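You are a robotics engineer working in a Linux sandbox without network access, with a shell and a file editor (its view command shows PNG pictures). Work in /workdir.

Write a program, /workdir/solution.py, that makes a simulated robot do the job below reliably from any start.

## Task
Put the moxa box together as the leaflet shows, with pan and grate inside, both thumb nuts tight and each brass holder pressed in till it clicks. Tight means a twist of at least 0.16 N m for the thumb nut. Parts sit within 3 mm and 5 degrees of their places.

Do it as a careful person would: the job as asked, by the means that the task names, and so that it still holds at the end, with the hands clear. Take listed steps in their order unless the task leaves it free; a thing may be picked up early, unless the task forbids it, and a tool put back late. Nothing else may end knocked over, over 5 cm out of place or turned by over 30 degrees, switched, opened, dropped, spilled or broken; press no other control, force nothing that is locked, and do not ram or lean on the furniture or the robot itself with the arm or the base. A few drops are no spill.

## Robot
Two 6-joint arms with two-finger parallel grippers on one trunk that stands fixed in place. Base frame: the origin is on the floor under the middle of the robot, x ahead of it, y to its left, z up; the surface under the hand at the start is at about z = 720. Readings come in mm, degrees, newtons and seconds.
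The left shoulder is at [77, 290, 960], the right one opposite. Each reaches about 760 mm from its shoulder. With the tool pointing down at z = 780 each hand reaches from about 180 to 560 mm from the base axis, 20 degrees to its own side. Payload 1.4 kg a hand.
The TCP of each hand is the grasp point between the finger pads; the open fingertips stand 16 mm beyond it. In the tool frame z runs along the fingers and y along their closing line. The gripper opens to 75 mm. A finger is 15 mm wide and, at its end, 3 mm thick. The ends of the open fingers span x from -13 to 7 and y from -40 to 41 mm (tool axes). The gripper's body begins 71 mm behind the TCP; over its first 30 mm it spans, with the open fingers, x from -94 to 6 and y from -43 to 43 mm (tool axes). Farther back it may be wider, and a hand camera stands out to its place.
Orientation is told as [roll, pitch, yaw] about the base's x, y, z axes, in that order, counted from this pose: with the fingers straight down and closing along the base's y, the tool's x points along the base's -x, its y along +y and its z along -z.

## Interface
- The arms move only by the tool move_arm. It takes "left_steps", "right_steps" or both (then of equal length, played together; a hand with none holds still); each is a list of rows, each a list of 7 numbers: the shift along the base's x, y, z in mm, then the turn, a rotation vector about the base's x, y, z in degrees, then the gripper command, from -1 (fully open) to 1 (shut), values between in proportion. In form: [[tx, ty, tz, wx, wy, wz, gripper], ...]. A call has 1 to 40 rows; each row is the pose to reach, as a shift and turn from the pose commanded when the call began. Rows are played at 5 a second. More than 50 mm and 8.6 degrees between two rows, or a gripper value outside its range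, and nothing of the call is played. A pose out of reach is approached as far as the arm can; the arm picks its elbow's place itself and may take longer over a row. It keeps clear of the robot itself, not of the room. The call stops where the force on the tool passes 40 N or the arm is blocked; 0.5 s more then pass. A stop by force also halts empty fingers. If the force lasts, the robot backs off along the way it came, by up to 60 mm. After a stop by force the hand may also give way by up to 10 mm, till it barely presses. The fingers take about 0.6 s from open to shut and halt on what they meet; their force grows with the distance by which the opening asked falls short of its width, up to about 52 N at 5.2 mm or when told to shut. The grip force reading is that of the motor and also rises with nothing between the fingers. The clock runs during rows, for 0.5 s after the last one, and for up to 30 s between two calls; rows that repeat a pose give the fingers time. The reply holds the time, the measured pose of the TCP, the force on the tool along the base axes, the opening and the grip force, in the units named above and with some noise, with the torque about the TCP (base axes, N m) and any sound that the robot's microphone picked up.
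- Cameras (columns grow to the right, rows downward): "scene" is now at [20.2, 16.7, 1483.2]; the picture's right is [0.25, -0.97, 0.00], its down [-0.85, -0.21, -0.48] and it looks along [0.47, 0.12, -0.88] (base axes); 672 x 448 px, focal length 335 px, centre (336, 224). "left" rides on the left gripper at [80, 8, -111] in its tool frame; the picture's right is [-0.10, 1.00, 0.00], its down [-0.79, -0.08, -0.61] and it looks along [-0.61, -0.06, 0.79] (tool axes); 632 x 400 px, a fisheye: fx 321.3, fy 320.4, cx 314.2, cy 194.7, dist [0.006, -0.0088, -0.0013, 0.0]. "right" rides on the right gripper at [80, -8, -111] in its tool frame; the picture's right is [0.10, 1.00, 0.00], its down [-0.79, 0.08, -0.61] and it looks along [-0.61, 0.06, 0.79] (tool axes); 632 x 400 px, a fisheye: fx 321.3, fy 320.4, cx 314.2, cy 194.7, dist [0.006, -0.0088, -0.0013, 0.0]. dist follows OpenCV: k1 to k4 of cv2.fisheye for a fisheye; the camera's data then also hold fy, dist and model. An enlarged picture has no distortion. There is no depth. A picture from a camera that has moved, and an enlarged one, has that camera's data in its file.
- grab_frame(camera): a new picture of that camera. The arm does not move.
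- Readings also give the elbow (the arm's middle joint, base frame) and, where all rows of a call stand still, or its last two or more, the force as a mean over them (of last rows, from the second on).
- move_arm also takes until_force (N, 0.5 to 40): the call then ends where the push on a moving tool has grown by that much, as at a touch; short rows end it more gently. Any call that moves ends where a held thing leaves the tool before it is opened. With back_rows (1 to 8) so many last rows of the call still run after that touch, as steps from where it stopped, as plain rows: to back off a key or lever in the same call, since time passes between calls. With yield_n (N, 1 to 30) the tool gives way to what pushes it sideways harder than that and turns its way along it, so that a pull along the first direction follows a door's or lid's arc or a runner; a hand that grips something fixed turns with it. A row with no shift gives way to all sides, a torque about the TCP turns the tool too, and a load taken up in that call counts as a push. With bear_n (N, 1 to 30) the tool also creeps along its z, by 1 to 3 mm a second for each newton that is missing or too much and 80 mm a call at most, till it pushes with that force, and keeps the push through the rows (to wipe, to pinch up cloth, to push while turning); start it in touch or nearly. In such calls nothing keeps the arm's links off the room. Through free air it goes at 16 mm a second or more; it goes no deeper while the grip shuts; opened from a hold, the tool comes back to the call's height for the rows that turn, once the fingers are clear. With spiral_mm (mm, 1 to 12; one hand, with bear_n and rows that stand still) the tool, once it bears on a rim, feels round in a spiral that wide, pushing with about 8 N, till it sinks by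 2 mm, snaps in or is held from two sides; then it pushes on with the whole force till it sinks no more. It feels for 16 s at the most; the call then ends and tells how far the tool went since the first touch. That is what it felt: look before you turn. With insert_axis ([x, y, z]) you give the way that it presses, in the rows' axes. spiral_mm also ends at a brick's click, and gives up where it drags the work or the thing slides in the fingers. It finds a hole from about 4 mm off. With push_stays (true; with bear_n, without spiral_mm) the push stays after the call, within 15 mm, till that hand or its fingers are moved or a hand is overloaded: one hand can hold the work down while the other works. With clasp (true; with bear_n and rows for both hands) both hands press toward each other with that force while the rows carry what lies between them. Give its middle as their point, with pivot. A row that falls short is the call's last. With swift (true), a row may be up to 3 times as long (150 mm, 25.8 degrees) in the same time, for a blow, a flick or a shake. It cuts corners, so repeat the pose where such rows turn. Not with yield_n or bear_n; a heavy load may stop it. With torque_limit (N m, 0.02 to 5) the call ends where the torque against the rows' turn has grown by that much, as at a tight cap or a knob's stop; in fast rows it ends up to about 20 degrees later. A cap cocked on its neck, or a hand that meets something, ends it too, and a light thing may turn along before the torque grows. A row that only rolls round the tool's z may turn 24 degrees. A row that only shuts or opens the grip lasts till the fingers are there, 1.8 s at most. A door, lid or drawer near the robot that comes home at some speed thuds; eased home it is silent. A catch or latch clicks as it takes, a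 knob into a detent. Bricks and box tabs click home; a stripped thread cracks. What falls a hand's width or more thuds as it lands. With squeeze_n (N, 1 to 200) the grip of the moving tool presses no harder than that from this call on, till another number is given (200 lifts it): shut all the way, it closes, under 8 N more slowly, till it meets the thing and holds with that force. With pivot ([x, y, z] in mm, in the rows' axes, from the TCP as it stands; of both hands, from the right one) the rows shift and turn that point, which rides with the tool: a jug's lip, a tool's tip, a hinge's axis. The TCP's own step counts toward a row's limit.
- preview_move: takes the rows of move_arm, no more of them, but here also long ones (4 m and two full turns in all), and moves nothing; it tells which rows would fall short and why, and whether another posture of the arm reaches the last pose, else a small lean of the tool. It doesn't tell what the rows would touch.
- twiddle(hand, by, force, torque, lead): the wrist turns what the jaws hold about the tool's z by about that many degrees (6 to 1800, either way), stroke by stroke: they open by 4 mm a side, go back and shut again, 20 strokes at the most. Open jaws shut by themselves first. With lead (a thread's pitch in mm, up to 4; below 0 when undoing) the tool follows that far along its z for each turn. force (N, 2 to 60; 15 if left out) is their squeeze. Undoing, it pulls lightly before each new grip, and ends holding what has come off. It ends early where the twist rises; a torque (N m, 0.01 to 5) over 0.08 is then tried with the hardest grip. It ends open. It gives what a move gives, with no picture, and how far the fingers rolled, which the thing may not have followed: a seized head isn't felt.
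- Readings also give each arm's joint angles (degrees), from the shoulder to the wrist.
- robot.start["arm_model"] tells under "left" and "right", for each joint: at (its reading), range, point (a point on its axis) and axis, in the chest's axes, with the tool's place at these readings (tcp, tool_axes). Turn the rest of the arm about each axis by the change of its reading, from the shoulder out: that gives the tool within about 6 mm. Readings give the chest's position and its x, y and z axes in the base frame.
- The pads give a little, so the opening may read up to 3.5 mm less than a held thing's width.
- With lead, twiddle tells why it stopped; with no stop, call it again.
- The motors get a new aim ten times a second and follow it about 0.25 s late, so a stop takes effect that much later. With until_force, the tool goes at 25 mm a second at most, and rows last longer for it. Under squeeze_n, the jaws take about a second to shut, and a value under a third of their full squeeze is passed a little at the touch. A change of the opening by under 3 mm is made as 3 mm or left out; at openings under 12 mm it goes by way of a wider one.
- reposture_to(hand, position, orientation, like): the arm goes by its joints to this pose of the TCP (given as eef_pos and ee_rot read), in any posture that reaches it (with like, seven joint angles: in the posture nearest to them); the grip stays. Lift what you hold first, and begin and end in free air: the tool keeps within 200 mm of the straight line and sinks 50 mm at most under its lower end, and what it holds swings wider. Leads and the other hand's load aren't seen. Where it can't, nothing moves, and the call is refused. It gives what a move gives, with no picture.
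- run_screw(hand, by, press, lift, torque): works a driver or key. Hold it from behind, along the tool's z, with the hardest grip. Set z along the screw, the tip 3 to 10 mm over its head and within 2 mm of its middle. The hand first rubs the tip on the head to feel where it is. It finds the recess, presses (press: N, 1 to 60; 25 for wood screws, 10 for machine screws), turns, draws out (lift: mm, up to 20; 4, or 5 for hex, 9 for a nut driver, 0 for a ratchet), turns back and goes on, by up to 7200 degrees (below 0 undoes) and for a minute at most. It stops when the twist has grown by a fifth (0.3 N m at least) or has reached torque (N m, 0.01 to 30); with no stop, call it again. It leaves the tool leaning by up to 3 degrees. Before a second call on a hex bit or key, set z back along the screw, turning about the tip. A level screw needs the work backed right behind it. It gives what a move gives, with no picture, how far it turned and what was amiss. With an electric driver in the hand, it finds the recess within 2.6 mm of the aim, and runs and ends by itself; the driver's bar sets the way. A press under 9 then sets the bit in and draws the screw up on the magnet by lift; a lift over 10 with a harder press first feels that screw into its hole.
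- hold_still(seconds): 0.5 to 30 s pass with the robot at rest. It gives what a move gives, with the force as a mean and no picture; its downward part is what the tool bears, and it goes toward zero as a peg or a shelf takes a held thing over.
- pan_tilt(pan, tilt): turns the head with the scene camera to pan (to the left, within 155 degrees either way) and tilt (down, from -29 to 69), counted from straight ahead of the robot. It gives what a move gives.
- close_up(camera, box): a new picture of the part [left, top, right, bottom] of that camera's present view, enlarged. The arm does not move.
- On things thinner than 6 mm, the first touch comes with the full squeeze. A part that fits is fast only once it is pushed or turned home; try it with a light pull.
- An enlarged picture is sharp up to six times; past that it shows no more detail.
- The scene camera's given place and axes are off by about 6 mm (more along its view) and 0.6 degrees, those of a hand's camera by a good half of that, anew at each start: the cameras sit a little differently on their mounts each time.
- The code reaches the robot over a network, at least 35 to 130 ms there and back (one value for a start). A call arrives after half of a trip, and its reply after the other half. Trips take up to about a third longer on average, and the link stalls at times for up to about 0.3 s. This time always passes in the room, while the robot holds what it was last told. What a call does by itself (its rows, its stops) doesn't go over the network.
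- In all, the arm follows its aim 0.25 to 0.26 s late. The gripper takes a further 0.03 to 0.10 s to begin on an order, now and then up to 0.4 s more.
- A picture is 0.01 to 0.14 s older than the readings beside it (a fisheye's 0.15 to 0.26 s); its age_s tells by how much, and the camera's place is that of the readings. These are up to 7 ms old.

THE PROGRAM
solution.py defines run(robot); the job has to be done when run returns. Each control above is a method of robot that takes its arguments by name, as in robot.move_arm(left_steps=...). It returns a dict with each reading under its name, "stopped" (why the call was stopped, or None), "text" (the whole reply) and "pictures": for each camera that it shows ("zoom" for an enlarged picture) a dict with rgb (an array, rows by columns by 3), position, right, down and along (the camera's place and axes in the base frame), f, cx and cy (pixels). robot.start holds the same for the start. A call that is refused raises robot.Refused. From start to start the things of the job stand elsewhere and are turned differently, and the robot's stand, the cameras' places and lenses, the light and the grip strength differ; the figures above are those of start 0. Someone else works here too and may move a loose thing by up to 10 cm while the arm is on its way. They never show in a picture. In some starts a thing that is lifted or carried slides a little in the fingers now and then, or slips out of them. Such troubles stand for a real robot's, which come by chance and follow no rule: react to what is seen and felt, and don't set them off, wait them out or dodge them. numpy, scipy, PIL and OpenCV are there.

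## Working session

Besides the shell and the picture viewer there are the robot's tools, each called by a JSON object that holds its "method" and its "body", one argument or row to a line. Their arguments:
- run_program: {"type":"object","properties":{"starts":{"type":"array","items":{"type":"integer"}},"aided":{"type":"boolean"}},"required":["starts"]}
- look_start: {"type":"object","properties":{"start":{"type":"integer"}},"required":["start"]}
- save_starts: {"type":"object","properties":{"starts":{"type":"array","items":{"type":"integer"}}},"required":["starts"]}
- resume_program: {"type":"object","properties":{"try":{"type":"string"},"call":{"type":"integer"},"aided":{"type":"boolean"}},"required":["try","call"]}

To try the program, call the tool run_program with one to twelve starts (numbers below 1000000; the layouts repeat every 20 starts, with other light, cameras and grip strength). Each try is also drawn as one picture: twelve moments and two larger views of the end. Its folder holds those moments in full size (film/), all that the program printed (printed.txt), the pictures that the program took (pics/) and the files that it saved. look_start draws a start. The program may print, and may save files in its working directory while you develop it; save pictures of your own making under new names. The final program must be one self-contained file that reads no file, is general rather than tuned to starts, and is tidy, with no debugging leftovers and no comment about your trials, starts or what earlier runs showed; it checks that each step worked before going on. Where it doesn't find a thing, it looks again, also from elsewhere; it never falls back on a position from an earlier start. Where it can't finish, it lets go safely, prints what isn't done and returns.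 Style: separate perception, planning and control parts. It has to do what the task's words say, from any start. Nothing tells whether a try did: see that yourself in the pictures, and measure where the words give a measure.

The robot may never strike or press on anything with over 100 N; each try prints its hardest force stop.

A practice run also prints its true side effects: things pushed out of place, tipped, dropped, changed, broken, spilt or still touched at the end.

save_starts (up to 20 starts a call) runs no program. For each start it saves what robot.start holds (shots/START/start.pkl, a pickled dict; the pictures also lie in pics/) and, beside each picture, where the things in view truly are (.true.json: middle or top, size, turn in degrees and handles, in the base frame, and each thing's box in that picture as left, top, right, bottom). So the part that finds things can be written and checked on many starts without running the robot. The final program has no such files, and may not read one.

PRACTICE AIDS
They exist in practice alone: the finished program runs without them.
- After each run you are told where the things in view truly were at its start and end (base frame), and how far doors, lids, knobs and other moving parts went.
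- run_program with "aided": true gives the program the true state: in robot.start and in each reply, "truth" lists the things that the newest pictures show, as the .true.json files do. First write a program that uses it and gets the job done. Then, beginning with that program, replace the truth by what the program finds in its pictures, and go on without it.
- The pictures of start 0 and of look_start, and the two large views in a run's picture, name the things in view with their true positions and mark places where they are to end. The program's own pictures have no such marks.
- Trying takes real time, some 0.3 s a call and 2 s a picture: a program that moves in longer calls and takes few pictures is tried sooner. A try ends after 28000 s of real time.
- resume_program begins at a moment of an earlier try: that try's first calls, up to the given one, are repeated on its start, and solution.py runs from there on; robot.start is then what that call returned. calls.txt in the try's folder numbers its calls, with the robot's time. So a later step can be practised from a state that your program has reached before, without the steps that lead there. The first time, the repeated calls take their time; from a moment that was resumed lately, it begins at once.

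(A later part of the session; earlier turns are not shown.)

```bash
cd /workdir && cat src/35_calibration.py src/40_survey.py src/45_inspect.py
```

```text
# ======================================================================================
# Perception: where the hands and the cameras truly are
# ======================================================================================

class Calibration:
    """A Kalman filter for what lies between an arm's readings and the true poses of its tool and camera."""
    OFFSETS, SAG, BASE, MOUNT, REST = slice(0, 6), slice(6, 10), slice(10, 16), slice(16, 22), slice(22, 28)
    SPREADS = np.r_[rad([2.2] * 6 + [0.3] * 4), 8, 8, 6, rad([0.7, 0.7, 0.1]), 4, 3, 5, rad([0.3] * 3),
                    0.6, 0.6, 0.6, rad([0.2] * 3)]

    def __init__(self, linkage, mount):
        self.linkage, self.drawn_mount = linkage, mount
        self.state, self.covariance = np.zeros(len(self.SPREADS)), np.diag(self.SPREADS ** 2)
        self.last, self.unbase = None, np.eye(4)

    def bend(self, q, x):
        return x[self.OFFSETS] + np.r_[0, x[self.SAG] * self.linkage.loads(q), 0]

    def tool(self, q, x=None):
        x = self.state if x is None else x
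        T = moved(self.linkage.tool(q + self.bend(q, x)), x[self.BASE], self.linkage.base)
        return moved(T, x[self.REST], T[:3, 3])

    def mount(self, x=None):
        return moved(self.drawn_mount, (self.state if x is None else x)[self.MOUNT], self.drawn_mount[:3, 3])

    def joints(self, T):
        """The readings at which the tool truly has a pose, or None where it is out of reach."""
        x = self.state
        q = self.linkage.solve(self.unbase @ moved(T, -x[self.REST], T[:3, 3]))
        return None if q is None else q - self.bend(q - self.bend(q, x), x)

    def rough_joints(self, T):
        """The same to about a degree, but quicker."""
        q = self.linkage.solve(self.unbase @ T)
        return None if q is None else q - self.state[self.OFFSETS]

    def arrive(self, q):
        """What the model leaves unexplained holds only near the posture where it was seen."""
        kept = 0.0 if self.last is None else 0.95 * np.exp(-norm(q - self.last) / 0.8)
        self.last = q
        self.state[self.REST] *= kept
        self.covariance[self.REST] *= kept
        self.covariance[:, self.REST] *= kept
        self.covariance[self.REST, self.REST] += np.diag((1 - kept ** 2) * self.SPREADS[self.REST] ** 2)

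    def learn(self, views, camera_of, expected, about, slack=1.0):
        """Fits the views' pose to the expected edges; camera_of gives that pose for a state."""
        prior = camera_of(self.state)
        H = np.column_stack([step_between(prior, camera_of(self.state + nudge), about)
                             for nudge in np.diag(self.SPREADS / 100)]) / (self.SPREADS / 100)
        doubt = H @ self.covariance @ H.T + spreads(0.15, 0.04) * slack ** 2
        for view in views:
            view.pose = prior
        fit = fit_camera(views, expected, doubt, about)
        if fit.match < 0.5 or fit.count < 40:
            for view in views:
                view.pose = prior
            return False
        gain = self.covariance @ H.T @ inv(doubt)
        self.state = self.state + gain @ step_between(prior, fit.pose, about)
        self.covariance = self.covariance - gain @ (doubt - inv(fit.information + inv(doubt))) @ gain.T
        self.unbase = inv(moved(np.eye(4), self.state[self.BASE], self.linkage.base))
        return True


class Camera:
    """Takes pictures, and gives each its true pose and the outline of what the robot covers."""

    def __init__(self, robot, name):
        self.robot, self.name = robot, name

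    def frame(self):
        return self.placed(View(self.robot.grab_frame(camera=self.name)["pictures"][self.name]))

    def enlarge(self, whole, middle, size):
        size = np.minimum(size, whole.size)
        corner = np.clip(middle - size / 2, 0, whole.size - size)
        box = [int(v) for v in np.r_[corner, corner + size]]
        return self.placed(View(self.robot.close_up(camera=self.name, box=box)["pictures"]["zoom"]))

    def zoom(self, whole, points, most):
        """An enlarged picture, at most so many times, that holds these points."""
        pixels = whole.project(points)
        form = np.full(2, whole.size[0]) if whole.fisheye else whole.size
        share = max(1 / most, 1.25 * (np.ptp(pixels, axis=0) / form).max())
        return self.enlarge(whole, (pixels.min(0) + pixels.max(0)) / 2, form * min(share, (whole.size / form).min()))


class HandCamera(Camera):
    def __init__(self, robot, arm):
        super().__init__(robot, arm.side)
        self.arm, self.model = arm, arm.model

    def placed(self, view):
        T, width = self.arm.tool, self.arm.width
        view.pose = T @ self.model.mount()
        view.hidden[:] = 0
        tip, root = FINGER_OUTLINE[1:], [*FINGER_OUTLINE[[0, 1, 8, 9]], (7, 25, -52), (7, 25, -71), (-88, 25, -48),
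                                         (-60, 0, -48), (7, 0, -71)]
        for points, side in itertools.product((tip, root), (-1, 1)):
            view.hide(apply(T, np.vstack([finger(points + np.array(margin), width, side)
                                          for margin in ((0.3, 0.4, 0.4), (0, -0.4, 0))])))
        view.hide(apply(T, list(itertools.product((-94, 8), (-60, -20, 20, 60), (-57, -101)))))
        if view.fisheye:
            rows, columns = np.indices(view.hidden.shape)
            view.hidden[np.hypot(columns - view.centre[0], rows - view.centre[1]) > 1.04 * view.focal[0]] = 1
        return view

    def learn_mount(self, whole):
        """Finds how the camera sits on the hand, from the outlines of the empty fingers."""
        outlines = [finger(FINGER_OUTLINE, self.arm.width, side)[::side] for side in (-1, 1)]
        view = self.zoom(whole, apply(self.arm.tool, np.vstack(outlines)), 3)
        view.hidden[:] = 0
        points, along = stacked(line(a, b, 1.2) for outline in outlines for a, b in zip(outline, outline[1:]))

        def expected(view):
            shown = view.shows(view.project(points))
            return points[shown], along[shown], np.tile([-50.0, 0, 0], (shown.sum(), 1))

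        return self.model.learn([view], self.model.mount, expected, np.zeros(3))

    def learn_pose(self, views, scene, held=None):
        """Finds where the hand truly is, from the things in the views that stay put."""
        q = self.arm.joints
        self.model.arrive(q)
        landmarks = scene.fixtures + [part for part in scene.seated if part.shape is LID]
        others = scene.bodies(*landmarks) + ([held] if held else [])
        found = any(self.model.learn(views, lambda x: self.model.tool(q, x) @ self.model.mount(x),
                                     lambda view: expected_edges(view, landmarks, others, 9.0),
                                     self.arm.tool[:3, 3], slack) for slack in (1, 25))
        for view in views:
            self.placed(view)
        return found


class HeadCamera(Camera):
    def __init__(self, robot, arms):
        super().__init__(robot, "scene")
        self.arms, self.error = arms, np.eye(4)

    def placed(self, view):
        view.pose = view.given @ self.error
        view.hidden[:] = 0
        ball = unit(np.array([p for p in itertools.product((-1, 0, 1), repeat=3) if any(p)], float))
        for arm in self.arms:
            joints = arm.linkage.frames(arm.joints)[0]
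            for a, b in zip(joints[:4], joints[1:]):
                view.hide(np.vstack([a + 60 * ball, b + 60 * ball]))
            centres, radii = hand_balls(OPEN)
            view.hide(np.vstack(apply(arm.tool, centres[::2])[:, None] + (radii[::2, None, None] + 14) * ball))
        return view

    def tiles(self, whole, points):
        """Enlarged pictures that together hold these points."""
        pixels, size = whole.project(points).clip(0, whole.size), whole.size / 3
        low, high = pixels.min(0) + size / 2, pixels.max(0) - size / 2
        columns, rows = (np.linspace(a, b, 1 + int(np.ceil(max(b - a, 0) / (s - 4)))) for a, b, s in zip(low, high, size))
        return [self.enlarge(whole, np.array(middle), size) for middle in itertools.product(columns, rows)]

    def learn_pose(self, scene):
        """Ties the camera to the scene's fixtures."""
        whole = self.frame()
        views = [whole, *self.tiles(whole, scene.fixtures[0].skin)]
        others = scene.bodies(*scene.fixtures)
        for chosen, doubt in (([whole], spreads(8, 1)), (views[1:], spreads(3, 0.5))):
            fit = fit_camera(chosen, lambda view: expected_edges(view, scene.fixtures, others, 9.0), doubt,
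                             scene.box.middle)
            self.error = inv(whole.given) @ fit.pose
            for view in views:
                self.placed(view)
        return fit.match > 0.45


# ======================================================================================
# Perception: finding the board and the loose parts
# ======================================================================================

TABLE_HEIGHT = 720.0
WORK_AREA = np.array([[-275.0, -600], [290, 560]])      # corners on the table, from the board's middle
CELL = 2.5


def balanced(rgb, seen):
    """Colours with the light's cast taken out; walls and table are nearly grey."""
    shown = rgb[seen]
    bright = shown[(shown.min(1) > np.percentile(shown.min(1), 60)) & (shown.max(1) < 252)]
    return rgb / np.median(bright / bright[:, 1:2], axis=0) if len(bright) > 100 else rgb


def find_board(view):
    """The rough pose of the green work board, or None."""
    r, g, b = np.moveaxis(balanced(cv2.blur(view.rgb, (3, 3)), view.hidden == 0), -1, 0)
    green = (g - (r + b) / 2 > 0.06 * g) & (g > r) & (g > 45) & (view.hidden == 0)
    green = cv2.morphologyEx(green.astype(np.uint8), cv2.MORPH_OPEN, np.ones((3, 3)))
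    count, labels, stats, _ = cv2.connectedComponentsWithStats(green)
    large = [k for k in range(1, count) if stats[k, cv2.CC_STAT_AREA] > 400]
    if not large:
        return None
    points = view.on_level(np.argwhere(np.isin(labels, large))[:, ::-1], TABLE_HEIGHT + 14)
    middle, size, angle = cv2.minAreaRect(points[:, :2].astype(np.float32))
    if abs(min(size) - 320) > 40 or abs(max(size) - 860) > 70:
        return None
    return pose(rot_z(wrap(rad(angle if size[0] < size[1] else angle + 90), np.pi)), (*middle, TABLE_HEIGHT))


class Chart:
    """What pictures from one eye show of the work area, laid out flat."""

    def __init__(self, views, scene):
        xs, ys = (np.arange(a, b, CELL) for a, b in WORK_AREA.T)
        self.points = apply(scene.pose, np.stack(np.broadcast_arrays(xs[None], ys[:, None], 16.0), -1))
        self.eye, self.yaw = views[0].eye, heading(scene.pose[:, 0])
        rgb, self.seen = np.zeros(self.points.shape, np.float32), np.zeros(self.points.shape[:2], bool)
        for view in views:
            pixels = view.project(self.points)
            shown = view.shows(pixels, 1)
            rgb[shown] = view.sample(cv2.blur(view.rgb, (2, 2)), pixels + 0.5)[shown]
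            self.seen |= shown
        self.rgb = balanced(rgb, self.seen).astype(np.float32) if self.seen.any() else rgb

    def cue(self, shape):
        """From 0 to 1, how much each cell has the colour that marks a shape."""
        r, g, b = np.moveaxis(self.rgb + 6, -1, 0)
        bright, warm = self.rgb.max(2) + 6, (r - b) / r
        around = cv2.morphologyEx(bright, cv2.MORPH_CLOSE, np.ones((21, 21)))
        cue = {PAN: lambda: np.minimum((0.3 - warm) * 8, (0.09 - (2 * g - r - b) / (2 * g)) * 25),
               GRATE: lambda: (0.6 - bright / np.median(bright[self.seen])) * 5,
               LID: lambda: (warm - 0.2) * 8,
               NUT: lambda: np.minimum((0.7 - bright / around) * 4, (0.45 - warm) * 6),
               HOLDER: lambda: (warm - 0.5) * 4,
               STICK: lambda: ((g - r) / g - 0.2) * 6}[shape]()
        return np.clip(cue, 0, 1) * self.seen

    def peaks(self, score, least, apart):
        """The cells, best first, that beat all others within so many mm."""
        size = int(2 * apart / CELL) | 1
        cells = np.argwhere((score > least) & (score >= cv2.dilate(score, np.ones((size, size)))))
        return sorted(map(tuple, cells), key=lambda cell: -score[cell])

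    def spots(self, shape):
        """Where small parts of a shape may be, best first; each with no known heading."""
        blur = {STICK: 3, NUT: 8, HOLDER: 11}[shape] / CELL
        score = cv2.GaussianBlur(self.cue(shape).astype(np.float32), (0, 0), blur)
        return [(self.points[cell], None) for cell in self.peaks(score, 0.3 if shape is NUT else 0.15, 12)]

    def rectangles(self, shape):
        """Where a plate may be, and its heading, best first."""
        tones = self.rgb @ TONES
        dx, dy = (cv2.Sobel(tones, cv2.CV_32F, *order) / 4 for order in ((1, 0), (0, 1)))
        xx, xy, yy = ((a * b).sum(2) for a, b in ((dx, dx), (dx, dy), (dy, dy)))
        inner = cv2.erode(self.seen.astype(np.uint8), np.ones((3, 3)))
        half, cue = shape.solids[0].outline.half / CELL, self.cue(shape).astype(np.float32)
        grid = np.stack(np.meshgrid(*[np.arange(-50, 51)] * 2), -1)
        yaws, scores = rad(np.arange(0, 180, 6)), []
        for yaw in yaws:
            local, score = grid @ rot_z(yaw)[:2, :2], 1.0
            for k, (c, s) in enumerate(rot_z(yaw)[:2, :2].T):
                square = np.sqrt(np.maximum(c * c * xx + 2 * c * s * xy + s * s * yy, 0))
                steps = np.clip((square - 0.7 * np.sqrt(xx + yy)) / 4, 0, 1).astype(np.float32) * inner
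                steps = cv2.dilate(steps, np.ones((3, 3)))
                for sign in (-1, 1):
                    side = (abs(local[..., k] - sign * half[k]) < 0.8) & (abs(local[..., 1 - k]) < half[1 - k])
                    score = score * (0.1 + cv2.filter2D(steps, -1, side / side.sum()))
            inside = np.all(abs(local) < half, axis=-1)
            scores.append(np.abs(score) ** 0.25 * (0.3 + 0.7 * cv2.filter2D(cue, -1, inside / inside.sum())))
        best, turn = np.max(scores, 0), np.argmax(scores, 0)
        return [(self.points[cell], self.yaw + yaws[turn[cell]]) for cell in self.peaks(best, 0.3, 25)]


def postures(shape, yaw):
    """The ways in which a part may have come to rest."""
    if shape in PLATES:
        return [rot_z(yaw)]
    tilts = {NUT: {0: 1, 45: 8, 90: 12}, HOLDER: {0: 1, 180: 1, 81: 14}, STICK: {0: 1, 180: 1, 90: 24}}[shape]
    return [rot_z(2 * np.pi * k / n) @ rot_y(rad(tilt)) for tilt, n in tilts.items() for k in range(n)]


def rested(scene, body, *but):
    """The body let down on what is under it; a plate may tip over an edge."""
    if body.shape not in PLATES:
        under = scene.heights(body.middle + raised(Disc(8).rim(9)[0], 0), *but).max()
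        return body.at(shifted(body.pose, UP * (under - body.skin[:, 2].min())))
    half = body.shape.solids[0].outline.half - 3
    local = raised(np.array(list(itertools.product(*np.linspace(-half, half, 13).T))), 0)
    under = scene.heights(apply(body.pose, local), *but)
    plane = linprog([0, 0, 1], -np.c_[local[:, :2], np.ones(len(local))], -under, bounds=(None, None)).x
    R = body.pose[:3, :3] @ rot_between(UP, unit(np.r_[-plane[:2], 1]))
    return body.at(pose(R, (*body.pose[:2, 3], plane[2])))


def levelled(body):
    """A plate laid flat, with its heading kept; other parts stay as they are."""
    return body.at(pose(rot_z(heading(body.pose[:, 0])), body.pose[:3, 3])) if body.shape in PLATES else body


def mark_of(shape):
    """The point in a shape that its colour marks."""
    return UP * {STICK: 18}.get(shape, shape.solids[0].high / 2 if shape in PLATES else shape.height / 2)


def guesses(scene, shape, eye, point, yaw, *but):
    """The resting poses of a part whose mark lies on the ray from the eye through a point."""
    mark, ray, found = mark_of(shape), unit(point - eye), []
    first_hit = eye[2] + ray[2] * min(cast(scene.bodies(*but), eye, ray[None])[0][0], norm(point - eye) + 50)
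    for R, level in itertools.product(postures(shape, yaw), {round(first_hit), TABLE_HEIGHT, TABLE_HEIGHT + 14}):
        level -= (shape.skin @ R[2] - mark @ R[2]).min()
        for _ in range(2):
            at = eye + ray * (level - eye[2]) / ray[2]
            body = rested(scene, Body(shape, pose(R, at - R @ mark)), *but)
            level = apply(body.pose, mark)[2]
        steady = not 0.5 < body.tilt < 1 or np.ptp(scene.heights(body.middle + raised(Disc(40).rim(9)[0], 0), *but)) > 5
        if abs(level - at[2]) < 3 and steady and not any(np.allclose(body.pose, b.pose, atol=0.2) for b in found):
            found.append(body)
    return [body for body in found if shape in PLATES or scene.has_room(body, *but)]


def resting_doubt(body, shift):
    """The covariance of the pose of a part that was seen to rest somewhere."""
    if body.shape in PLATES:
        return spreads([shift, shift, 0.3], [0.3 + (body.tilt > 0.03)] * 2 + [4])
    standing = abs(body.axis[2]) > 0.995
    return spreads([shift, shift, 0.3 if standing else 0.8], 0.5 if standing else [4, 4, 12])


def merit(fit):
    """How well a fit shows a part; most parts stand upright."""
    return fit.match * min(1, fit.count / 36) + 0.06 * (fit.pose[2, 2] > 0.995)


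def identify(scene, views, bodies, *but):
    """The guess that fits the views best, with its match."""
    others = scene.bodies(*but)

    def tried(body, search, rounds):
        fit = fit_body(views, body, others, resting_doubt(body, 0.7 * search), search, rounds)
        return merit(fit), body.at(fit.pose)

    rough = sorted((tried(body, 9, 2) for body in bodies), key=lambda pair: -pair[0])
    return max((tried(rested(scene, levelled(body), *but), 3, 2) for _, body in rough[:4]), key=lambda pair: pair[0])


def in_stands(scene, camera, whole):
    """Notes the sticks that stand in their stands."""
    for stand in scene.stands:
        stick = Body(STICK, stand.pose)
        if scene.missing(STICK) and all(body.distance(stick.middle) > 3 for body in scene.loose):
            fit = fit_body([camera.zoom(whole, stick.skin, 6)], stick, scene.bodies(), spreads([1, 1, 0.5], 2), 4)
            if fit.match > 0.4 and fit.count > 15:
                scene.note(stick.at(fit.pose), fit.match)


def sightings(scene, camera, whole, chart, shape):
    """What may be a part of this shape, with its match, in the order of promise."""
    marks = chart.rectangles(shape) if shape in PLATES else chart.spots(shape)
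    for point, yaw in sorted(marks, key=lambda mark: on_wood(scene, chart.eye, mark[0])):
        bodies = [] if explained(scene, shape, chart.eye, point) else guesses(scene, shape, chart.eye, point, yaw)
        if bodies:
            view = camera.zoom(whole, np.vstack([body.skin for body in bodies]), 3 if whole.fisheye else 6)
            match, body = identify(scene, [view], bodies)
            yield match * (0.55 if on_wood(scene, chart.eye, point) else 1), body


def search(scene, camera, whole, views):
    """Looks in the views for all parts whose place isn't known, and notes those that it finds."""
    in_stands(scene, camera, whole)
    wanted = [shape for shape in (LID, GRATE, PAN, HOLDER, NUT, STICK) if scene.missing(shape)]
    chart = Chart(views, scene) if wanted else None
    for shape in wanted:
        doubtful = []
        for match, body in sightings(scene, camera, whole, chart, shape):
            if match < SURE or not scene.note(body, match):
                doubtful.append((match, body))
            if not scene.missing(shape) or len(doubtful) > 5:
                break
        for match, body in sorted(doubtful, key=lambda pair: -pair[0]):
            if match > 0.3:
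                scene.note(body, match)


def known_round(scene, eye, point, diameter):
    """The finishes and shapes of the known things that the eye should see round a point."""
    bodies = scene.bodies()
    _, looks, index = cast(bodies, eye, unit(point + raised(Disc(diameter).rim(9)[0], 0) - eye))
    return looks, [bodies[k].shape for k in index if k >= 0]


def explained(scene, shape, eye, point):
    """Whether a thing that is known already accounts for what shows at a point."""
    looks, shapes = known_round(scene, eye, point, 8)
    return (np.sum(looks[:, :3].max(1) < 120) if shape is NUT else shapes.count(shape)) > len(looks) / 2


def on_wood(scene, eye, point):
    """Whether wood is known to be at a point; its colour and its holes can pass for small parts."""
    looks, shapes = known_round(scene, eye, point, 30)
    return sum(shape in (BOX, LID) for shape in shapes) > len(looks) / 2


def still_there(scene, views, body, least):
    """Whether the views bear a body out, or don't show its place."""
    fit = fit_body(views, body, scene.bodies(body), spreads(1, 1.5), 3, 2)
    return fit.match > least or fit.count < 8


def survey(scene, head):
    """Brings the list of loose parts up to date with the head's camera."""
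    whole = head.frame()
    corners = apply(scene.pose, list(itertools.product(*WORK_AREA.T, [0])))
    views = head.tiles(whole, corners)
    scene.loose = {body: match for body, match in scene.loose.items()
                   if match > SURE and still_there(scene, views, body, 0.25 if match == CONFIRMED else 0.4)}
    search(scene, head, whole, views)


# ======================================================================================
# Perception: a close look with a hand's camera
# ======================================================================================

def close_views(camera, whole, *bodies):
    """The view that shows some bodies best: an enlarged one where they are small enough."""
    points = np.vstack([body.skin for body in bodies])
    fits = np.ptp(whole.project(points), axis=0).max() < 0.6 * whole.size[1]
    return [camera.zoom(whole, points, 3)] if fits else [whole]


def find_again(scene, camera, whole, body):
    """A loose part as it shows from close by, or None where it isn't about where it was."""
    views, others = close_views(camera, whole, body), scene.bodies(body)

    def fitted(guess):
        shaky = 5 if guess.shape in PLATES and guess.tilt > 0.03 else 0.3
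        return fit_body(views, guess, others, resting_doubt(guess, 3) + spreads([0, 0, 0.8], [shaky, shaky, 0]), 5)

    fits = [fitted(body)]
    if not scene.stand_of(body):
        fits.append(fitted(identify(scene, views, [body], body)[1]))
        rivals = [] if body.shape in PLATES else guesses(scene, body.shape, whole.eye,
                                                         apply(body.pose, mark_of(body.shape)), None, body)
        fits += [fitted(identify(scene, views, rivals, body)[1])] if rivals else []
    fit = max(zip((0.02, 0.04, 0), fits), key=lambda pair: pair[0] + merit(pair[1]))[1]
    return body.at(fit.pose) if fit.match > 0.35 and fit.count > 20 else None


def see_seated(scene, camera, whole, seat):
    """The part in or at a seat as it shows, or None."""
    body = scene.goal(seat, seat.proud)
    fit = fit_body(close_views(camera, whole, body), body, scene.bodies(seat.part), spreads([1, 1, 3], 1.5), 6)
    return body.at(fit.pose) if fit.match > 0.4 and fit.count > 15 else None


def see_held(scene, camera, views, slip):
    """The part in a hand as it shows, or None; it may have slid by about so many mm and degrees."""
    arm = camera.arm
    part, R = arm.load, arm.tool[:3, :3]
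    pads = np.eye(6)
    pads[:3, :3] = pads[3:, 3:] = R
    pads[:3, 3:] = np.cross(R.T, part.middle - apply(arm.tool, (0, 0, 9))).T
    doubt = pads @ spreads([slip, 0.4, slip], [0.7, 2 * slip, 0.7]) @ pads.T
    doubt[3:, 3:] += np.outer(part.axis, part.axis) * rad(slip) ** 2
    fit = fit_body(views, part, scene.bodies(), doubt, 2.5 * slip + 0.03 * part.shape.radius, 4)
    return part.at(fit.pose) if fit.match > 0.4 and fit.count > 12 else None
```

```bash
cd /workdir && cat src/50_planning.py
```

```text
# ======================================================================================
# Planning: grips
# ======================================================================================

@dataclass(frozen=True)
class Handle:
    """A round stretch of a part that the pads can bear on, in heights above the end that is down."""
    width: float
    low: float
    high: float
    tips: tuple                 # how far down the fingertips may go
    squeeze: float = 200        # no limit
    flipped: bool = False       # whether the part's top is the end that is down


HANDLES = {PAN: [Handle(16, 2, 18, (6,))], GRATE: [Handle(16, 4, 18, (7,))], LID: [Handle(22, 10, 36, (15,))],
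           NUT: [Handle(24.6, 0, 16, (3.5, 8)), Handle(24.6, 2, 18, (3.5, 8), flipped=True)],
           HOLDER: [Handle(31, 18, 32, (20.5, 15)), Handle(24, 14, 31, (17,), flipped=True)],
           STICK: [Handle(18, 0, 90, (62,), 12), Handle(18, 0, 90, (62,), 12, flipped=True)]}
PAD_POINTS = [(-1, 0, 9), (1, 0, 13)]       # where a part's axis may cross the pads (tool axes)
APPROACH_GAP, RELEASE_GAP = 6.0, 4.0        # between an open finger and the part
SPINS = rad(np.arange(0, 360, 15))


@dataclass(eq=False)
class Grip:
    """A way to hold a part."""
    handle: Handle
    hold: np.ndarray            # the part's pose in the tool's axes
    lean: float                 # between the fingers and the part's axis, in degrees
    cost: float

    def tool(self, part, spin=0.0):
        """The tool's pose at a part, turned about the part's axis."""
        return part.pose @ pose(rot_z(spin)) @ inv(self.hold)

    def spin_of(self, part, T):
        """The spin that brings the tool nearest to a pose."""
        R = part.pose[:3, :3].T @ T[:3, :3] @ self.hold[:3, :3]
        return np.arctan2(R[1, 0] - R[0, 1], R[0, 0] + R[1, 1])


def end_over_end(shape):
    return pose(rot_y(np.pi), UP * shape.height)


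@functools.cache
def grips(shape):
    """The grips that have the fingers on either side of a part's axis, with enough of it on the pads."""
    found, widest = [], 115 if shape is HOLDER else 90 if shape.round else 70
    for handle, pad, lean in itertools.product(HANDLES[shape], PAD_POINTS, range(-widest, widest + 1, 5)):
        R = aimed(0, rad(lean))
        end_up = end_over_end(shape) if handle.flipped else np.eye(4)
        for tips in handle.tips:
            drop = -((np.array([(7, 0, 16), (-5, 0, 16)]) - pad) @ R[2]).min()
            T = pose(R, UP * (tips + drop) - R @ pad)
            x, _, z = apply(inv(T), np.outer(np.arange(handle.low, handle.high, 0.5), UP)).T
            bearing = 0.5 * np.sum((x < 6) & (z < 15) & (z > -5) & (x > z - 19.5))
            hold = inv(end_up @ T)
            if bearing >= 4 and Body(shape, hold).distance(hand_balls(handle.width + 1)[0]).min() > 0:
                found.append(Grip(handle, hold, lean, 0.12 * max(0, 10 - bearing) + 0.012 * abs(lean - 25)))
    return found


# ======================================================================================
# Planning: room and reach
# ======================================================================================

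def gaps(points, radii, bodies):
    """How near some balls come to each body that is anywhere near them."""
    middle = points.mean(0)
    reach = norm(points - middle, axis=1).max() + np.max(radii) + 30
    return np.array([np.min(body.distance(points) - radii) for body in bodies if body.distance(middle) < reach] + [99])


def hand_gaps(T, width, bodies):
    centres, radii = hand_balls(round(width))
    return gaps(apply(T, centres), radii, bodies)


def crowding(T, width, bodies):
    """The cost of how near the hand comes to things."""
    room = hand_gaps(T, width, bodies)
    return np.inf if room.min() < 1.2 else 0.1 * np.maximum(8 - room, 0).sum()


def strain(arm, T, rise):
    """The cost of an arm's posture at a tool pose, which it has to leave by rising."""
    q = arm.model.rough_joints(T)
    slack = arm.linkage.slack(q)
    if slack > rad(2):
        risen = arm.model.rough_joints(shifted(T, UP * rise))
        slack = min(slack, arm.linkage.slack(risen) + rad(4))
    close_by = T[0, 3] < 400 or norm(T[:2, 3] - arm.linkage.neighbour.outline.centre) < 330
    if slack <= rad(2) or close_by and min(arm.linkage.room(q), arm.linkage.room(risen)) < 8:
        return np.inf
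    shyness = sum(2 * np.exp(-(norm(T[:3, 3] - S[:3, 3]) / 30) ** 2 - (norm(T[:3, :3] - S[:3, :3]) / 0.5) ** 2)
                  for S in arm.setbacks)
    return 3 * max(0, 1 - slack / rad(25)) ** 2 + 0.25 * (q[4] ** 2 + q[5] ** 2 / 2) + shyness


def cheapest(options, further_cost):
    """The best of (cost, choice) pairs, where a further cost is slow to work out; or (inf, None)."""
    best = (np.inf, None)
    for cost, choice in sorted(options, key=lambda option: option[0]):
        if cost >= best[0]:
            break
        best = min(best, (cost + further_cost(choice), choice), key=lambda option: option[0])
    return best


@dataclass(eq=False)
class Stop:
    """A pose of the hand at which it takes or leaves a part."""
    tool: np.ndarray
    cost: float
    width: float
    obstacles: list

    def crowding(self):
        return crowding(self.tool, self.width, self.obstacles)


def stops(arm, grip, part, spins, gap, rise, obstacles):
    """The poses in reach at which the hand has a part in a grip, by the index of their spin."""
    tools = [grip.tool(part, spin) for spin in spins]
    costs = [strain(arm, T, rise) if T[2, 2] < -0.3 else np.inf for T in tools]
    return {k: Stop(T, cost, grip.handle.width + 2 * gap, [part, *obstacles])
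            for k, (T, cost) in enumerate(zip(tools, costs)) if cost < np.inf}


def pick_stops(scene, arm, grip, part):
    levelled_y = part.at(pose(rot_z(heading(part.axis)) @ rot_y(part.tilt), part.pose[:3, 3]))
    return stops(arm, grip, levelled_y if part.shape.round else part, SPINS, APPROACH_GAP, 50, scene.bodies(part))


def seat_stops(scene, arm, grip, seat, spins, *but):
    goal = scene.goal(seat)
    if grip.handle.flipped:
        goal = goal.at(goal.pose @ end_over_end(goal.shape))
    return stops(arm, grip, goal, spins, RELEASE_GAP, seat.hover, scene.bodies(*but))


# ======================================================================================
# Planning: which arm takes a part, how, and where to
# ======================================================================================

SHARED = np.array([400.0, 30, TABLE_HEIGHT])        # both arms reach round here with ease


@dataclass(eq=False)
class Transfer:
    """An arm takes a part to a seat or, with no seat, to where it is easier to take."""
    arm: "Arm"
    part: Body
    grip: Grip
    pick: Stop
    drop: Stop
    seat: Seat = None

    def crowding(self):
        return self.pick.crowding if self.pick.crowding == np.inf else self.pick.crowding + self.drop.crowding


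def transfers(scene, arms, part, drops_of, seat=None):
    """All pairs of a pick and a drop, with their costs; a plate has to keep its heading or turn half round."""
    for arm, grip in itertools.product(arms, grips(part.shape)):
        picks = pick_stops(scene, arm, grip, part)
        for (k, drop), (i, pick) in itertools.product(drops_of(arm, grip) if picks else [], picks.items()):
            if part.shape.round or (i - k) % (len(SPINS) // 2) == 0:
                yield grip.cost + pick.cost + 1.5 * drop.cost, Transfer(arm, part, grip, pick, drop, seat)


def to_seat(scene, arms, part, seat):
    """The best transfer that brings a part to a seat in one go, with its cost."""
    def drops_of(arm, grip):
        usable = grip.lean >= 10 and (part.shape is STICK or not grip.handle.flipped)
        found = seat_stops(scene, arm, grip, seat, SPINS, part) if usable else {}
        for stop in found.values():         # at a steep lean the camera sees a nut edge on, and judges it less well
            stop.cost += 0.02 * abs(grip.lean - 25) * (part.shape is NUT)
        return found.items()

    return cheapest(transfers(scene, arms, part, drops_of, seat), Transfer.crowding)


def free_spots(scene, part):
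    """The part as it would stand on free places of the board: where both arms reach, and near each."""
    others = scene.bodies(part, scene.booth, scene.board)
    spots = [part.at(scene.pose @ pose(at=(x, y, 14))) for x in (-120, -90, -60) for y in range(-390, 391, 30)]
    free = [spot for spot in spots if scene.board.distance(spot.skin * [1, 1, 0] + UP * spot.pose[2, 3]).max() < 5
            and gaps(spot.skin, 0, others).min() > (20 if part.shape in PLATES else 35)]
    anchors = SHARED + [(0, 0, 0), (0, 70, 0), (-100, -270, 0), (-100, 230, 0)] if free else []
    return list(dict.fromkeys(min(free, key=lambda spot: norm(spot.middle - anchor)) for anchor in anchors))


def righting_cost(scene, arms, part):
    """How hard it is to take a lying part so that it can then be stood up."""
    steep = [grip for grip in grips(part.shape) if grip.lean in (-45, 55) and not grip.handle.flipped]
    return min((stop.cost + stop.crowding + (grip.lean < 0) for arm, grip in itertools.product(arms, steep)
                for stop in stops(arm, grip, part, [0.0, np.pi], APPROACH_GAP, 50, scene.bodies()).values()), default=6)


def to_board(scene, arms, part):
    """The best transfer that sets a part down on the board, as near to upright as the hand can turn it."""
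    spots, others = free_spots(scene, part), scene.bodies(part)
    tilts = {0: 0, 9: 0.3, 18: 0.9, 81: 3, 95: 3.2, 108: 3.5, 180: 7} | ({27: 1.3} if part.shape is NUT else {})

    @functools.cache
    def laid(spot, azimuth, tilt):
        R = rot_z(rad(azimuth)) @ rot_y(rad(tilt))
        return rested(scene, part.at(pose(R, spot.middle - R @ part.shape.middle)), part)

    @functools.cache
    def what_follows(spot, azimuth, tilt):
        if 45 < abs(tilt) < 135:
            return min(righting_cost(scene, arms, laid(spot, azimuth, np.sign(tilt) * 85)), 6)
        return norm(spot.middle - SHARED) / 150

    def tilted_drops(arm, grip):
        for tilt in [sign * tilt for tilt in tilts for sign in (1, -1)[:1 + (0 < tilt < 180)]]:
            lean = wrap(grip.lean - tilt + 180 * grip.handle.flipped, 360)
            for spot, azimuth in itertools.product(spots, range(0, 360, 30)) if -36 < lean < 46 else []:
                for stop in stops(arm, grip, laid(spot, azimuth, tilt), [0.0], RELEASE_GAP, 50, others).values():
                    stop.cost += tilts[abs(tilt)] + what_follows(spot, azimuth, tilt)
                    yield 0, stop

    def flat_drops(arm, grip):
        return [item for spot in spots for item in stops(arm, grip, spot, SPINS, RELEASE_GAP, 50, others).items()]

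    return cheapest(transfers(scene, arms, part, tilted_drops if part.shape.round else flat_drops), Transfer.crowding)


def to_stand(scene, arms, stick):
    """The best transfer that brings a stick to the empty stand that is handiest, and handier than its own."""
    for stand in sorted(scene.stands, key=lambda stand: -stand.middle[1]):
        if stand is scene.stand_of(stick):
            break
        if all(scene.stand_of(other) is not stand for other in scene.loose):
            cost, way = to_seat(scene, arms, stick, Seat(STICK, apply(inv(scene.box.pose), stand.pose[:3, 3]), 18))
            if way:
                return cost, way
    return np.inf, None


def next_transfer(scene, arms, seat):
    """What to do next to fill a seat, or None where no part can be taken."""
    def awkwardness(part):
        return 4 * (scene.loose[part] < SURE) + round(part.tilt / 1.2) + norm(part.middle - arms[0].linkage.base) / 500

    for part in sorted((part for part in scene.loose if part.shape is seat.shape), key=awkwardness):
        _, direct = to_seat(scene, arms, part, seat)
        if direct and direct.grip.cost + direct.pick.cost + direct.pick.crowding < 3:
            return direct
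        at_ease = part.shape.round and part.tilt < 0.2 and norm((part.middle - SHARED)[:2]) < 100
        _, detour = (0, None) if direct and at_ease else (to_stand if part.shape is STICK else to_board)(scene, arms, part)
        if direct and (not detour or detour.pick.cost + detour.pick.crowding > direct.pick.cost + direct.pick.crowding - 1.5):
            return direct
        if detour:
            return detour
    return None


def to_finish(scene, arms, seat):
    """The best way to take hold of a part that is in its seat, or None."""
    options = [(grip.cost + stop.cost, Transfer(arm, seat.part, grip, stop, stop, seat))
               for arm, grip in itertools.product(arms, grips(seat.shape)) if grip.lean >= 10 and not grip.handle.flipped
               for stop in pick_stops(scene, arm, grip, seat.part).values()]
    return cheapest(options, Transfer.crowding)[1]


def to_turn(scene, arms, seat):
    """The hold on a nut from which the hand can turn it farthest, clockwise, and that angle; or (None, 0)."""
    nut, pace = scene.goal(seat, 1.5), rad(7.5)
    spins, best = np.arange(np.pi, -np.pi, -pace), (0, None, 0)
    for arm, grip in itertools.product(arms, grips(NUT)):
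        if 15 <= grip.lean <= 45 and not grip.handle.flipped:
            found = stops(arm, grip, nut, spins, APPROACH_GAP, 50, scene.bodies(seat.part))
            free = [k for k, stop in found.items() if stop.cost < 2.3 and stop.crowding < 2.5]
            run = max(np.split(free, np.flatnonzero(np.diff(free) > 1) + 1), key=len)
            run = run[max(0, len(run) - 21) // 2:][:21]
            worth = len(run) - 8 * grip.cost
            if len(run) > 4 and worth > best[0]:
                best = (worth, Transfer(arm, nut, grip, found[run[0]], found[run[-1]], seat), pace * (len(run) - 1))
    return best[1:]


# ======================================================================================
# Planning: paths
# ======================================================================================

def ramp(arm, a, b, speed=1.0):
    """Joint rows from a to b that start and end gently; speed is a share of the fastest."""
    probes = [arm.linkage.tool(a + t * (b - a)) for t in np.linspace(0, 1, 7)]
    steps = np.array([step_between(A, B, A[:3, 3]) for A, B in zip(probes, probes[1:])])
    rows = 6 * max(norm(steps[:, :3], axis=1).max() / 45, norm(steps[:, 3:], axis=1).max() / rad(8)) / speed
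    pace = np.ones(int(np.ceil(rows)) + 1)
    pace[[0, -1]] = 0.5
    return [a + t * (b - a) for t in np.cumsum(pace) / pace.sum()]


def in_short_steps(arm, a, b):
    """Joint rows after a up to b: b alone, unless that is a longer step than the robot takes."""
    A = arm.linkage.tool(a)
    step = step_between(A, arm.linkage.tool(b), A[:3, 3])
    if norm(step[:3]) < 49 and norm(step[3:]) < rad(8.5):
        return [b]
    return in_short_steps(arm, a, (a + b) / 2) + in_short_steps(arm, (a + b) / 2, b)


def next_feel(misses):
    """Where to try next, from where a seat is thought to be, after the part has landed on its rim at these."""
    spots = np.array(list(itertools.product(np.arange(-4, 4.1, 0.5), repeat=2)))
    odds = (1 + (spots ** 2).sum(1) / 8) ** -3
    for miss in misses:
        odds *= 1 - 0.65 * np.exp(-((spots - miss[:2]) ** 2).sum(1) / 1.8)
    return np.r_[spots[odds.argmax()], 0]


def room_at(arm, q, width, bodies):
    """How far the hand, and what it holds, are from the nearest thing."""
    T = arm.model.tool(q)
    room = min(hand_gaps(T, width, bodies).min(), arm.linkage.room(q) + 20)
    return min(room, gaps(apply(T, arm.held.skin), 0, bodies).min()) if arm.held else room


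def lifted(arm, q, height):
    """The joints with the tool raised to a height; it draws in where the arm ends, and leans where the wrist does."""
    T = arm.model.tool(q)
    inward = unit((arm.linkage.base - T[:3, 3]) * [1, 1, 0])
    for back in range(0, 121, 15):
        raised_q = arm.model.joints(shifted(T, UP * max(height - T[2, 3], 0) + back * inward))
        if raised_q is not None and raised_q[2] > arm.linkage.KINK + rad(10):
            return arm.linkage.within_stops(raised_q)
    return q


def route(arm, goal, width, bodies):
    """The corners of the lowest clear path to some joints, or of the clearest."""
    start, best = arm.joints, (-np.inf, None)
    wanted = min(22, *(room_at(arm, q, width, bodies) - 3 for q in (start, goal)))
    lowest = min(arm.model.tool(q)[2, 3] for q in (start, goal))
    for height in lowest + np.arange(0, 280, 30):
        corners = [start, lifted(arm, start, height), lifted(arm, goal, height), goal]
        room = np.inf
        for leg, (a, b) in enumerate(zip(corners, corners[1:])):
            for t in spread(norm(b - a), 0.04):
                needed = wanted if leg != 1 else min(22, wanted + 100 * norm(b - a) * min(t, 1 - t))
                room = min(room, room_at(arm, a + t * (b - a), width, bodies) - needed)
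        best = max(best, (room, corners[1:]), key=lambda option: option[0])
        if room >= 0:
            break
    return best[1]


def run_up(arm, q, bodies):
    """From how far off each joint sets out for the last stretch, so that it comes from one side."""
    T = arm.linkage.tool(q)
    up = np.linalg.lstsq(arm.linkage.jacobian(q, T[:3, 3]), [0, 0, 12, 0, 0, 0], rcond=None)[0]
    size = np.clip(abs(up), rad(1.1), rad(8))

    def cost(lead):
        room = room_at(arm, q + lead, arm.width, bodies)
        return norm(arm.linkage.tool(q + lead)[:2, 3] - T[:2, 3]) + 4 * max(0, 10 - room)

    return min((size * [a, *np.where(up[1:4] < 0, -1, 1), b, 1] for a in (1, -1) for b in (1, -1)), key=cost)


def parking(board_y, side):
    """Where a hand waits, out of the other's way and of the head's view."""
    azimuth, y = (20, board_y + 330) if side == "left" else (-10, board_y - 490)
    return pose(aimed(rad(azimuth), rad(10)), (230, y, 1030))


def lookouts(scene, arm):
    """Poses from which a hand's camera sees its side of the table, and past the box."""
    side = arm.linkage.outward
    poses = [pose(aimed(rad(side * azimuth), rad(lean)), apply(scene.pose, (x, side * y - 100 * (side < 0), 230)))
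             for x, y, azimuth, lean in ((-60, 250, 0, 35), (-110, 40, -15, 20), (90, 170, -25, 50), (90, 50, -10, 45))]
    return [T for T in poses if strain(arm, T, 0) < np.inf]


def tips_clear(T, part):
    """How far the hand has to rise from a pose for its fingertips to be over a part."""
    near = part.skin[norm((part.skin - T[:3, 3])[:, :2], axis=1) < 35]
    return near[:, 2].max() + 3 - apply(T, [(7, 0, 16), (-5, 0, 16)])[:, 2].min()
```

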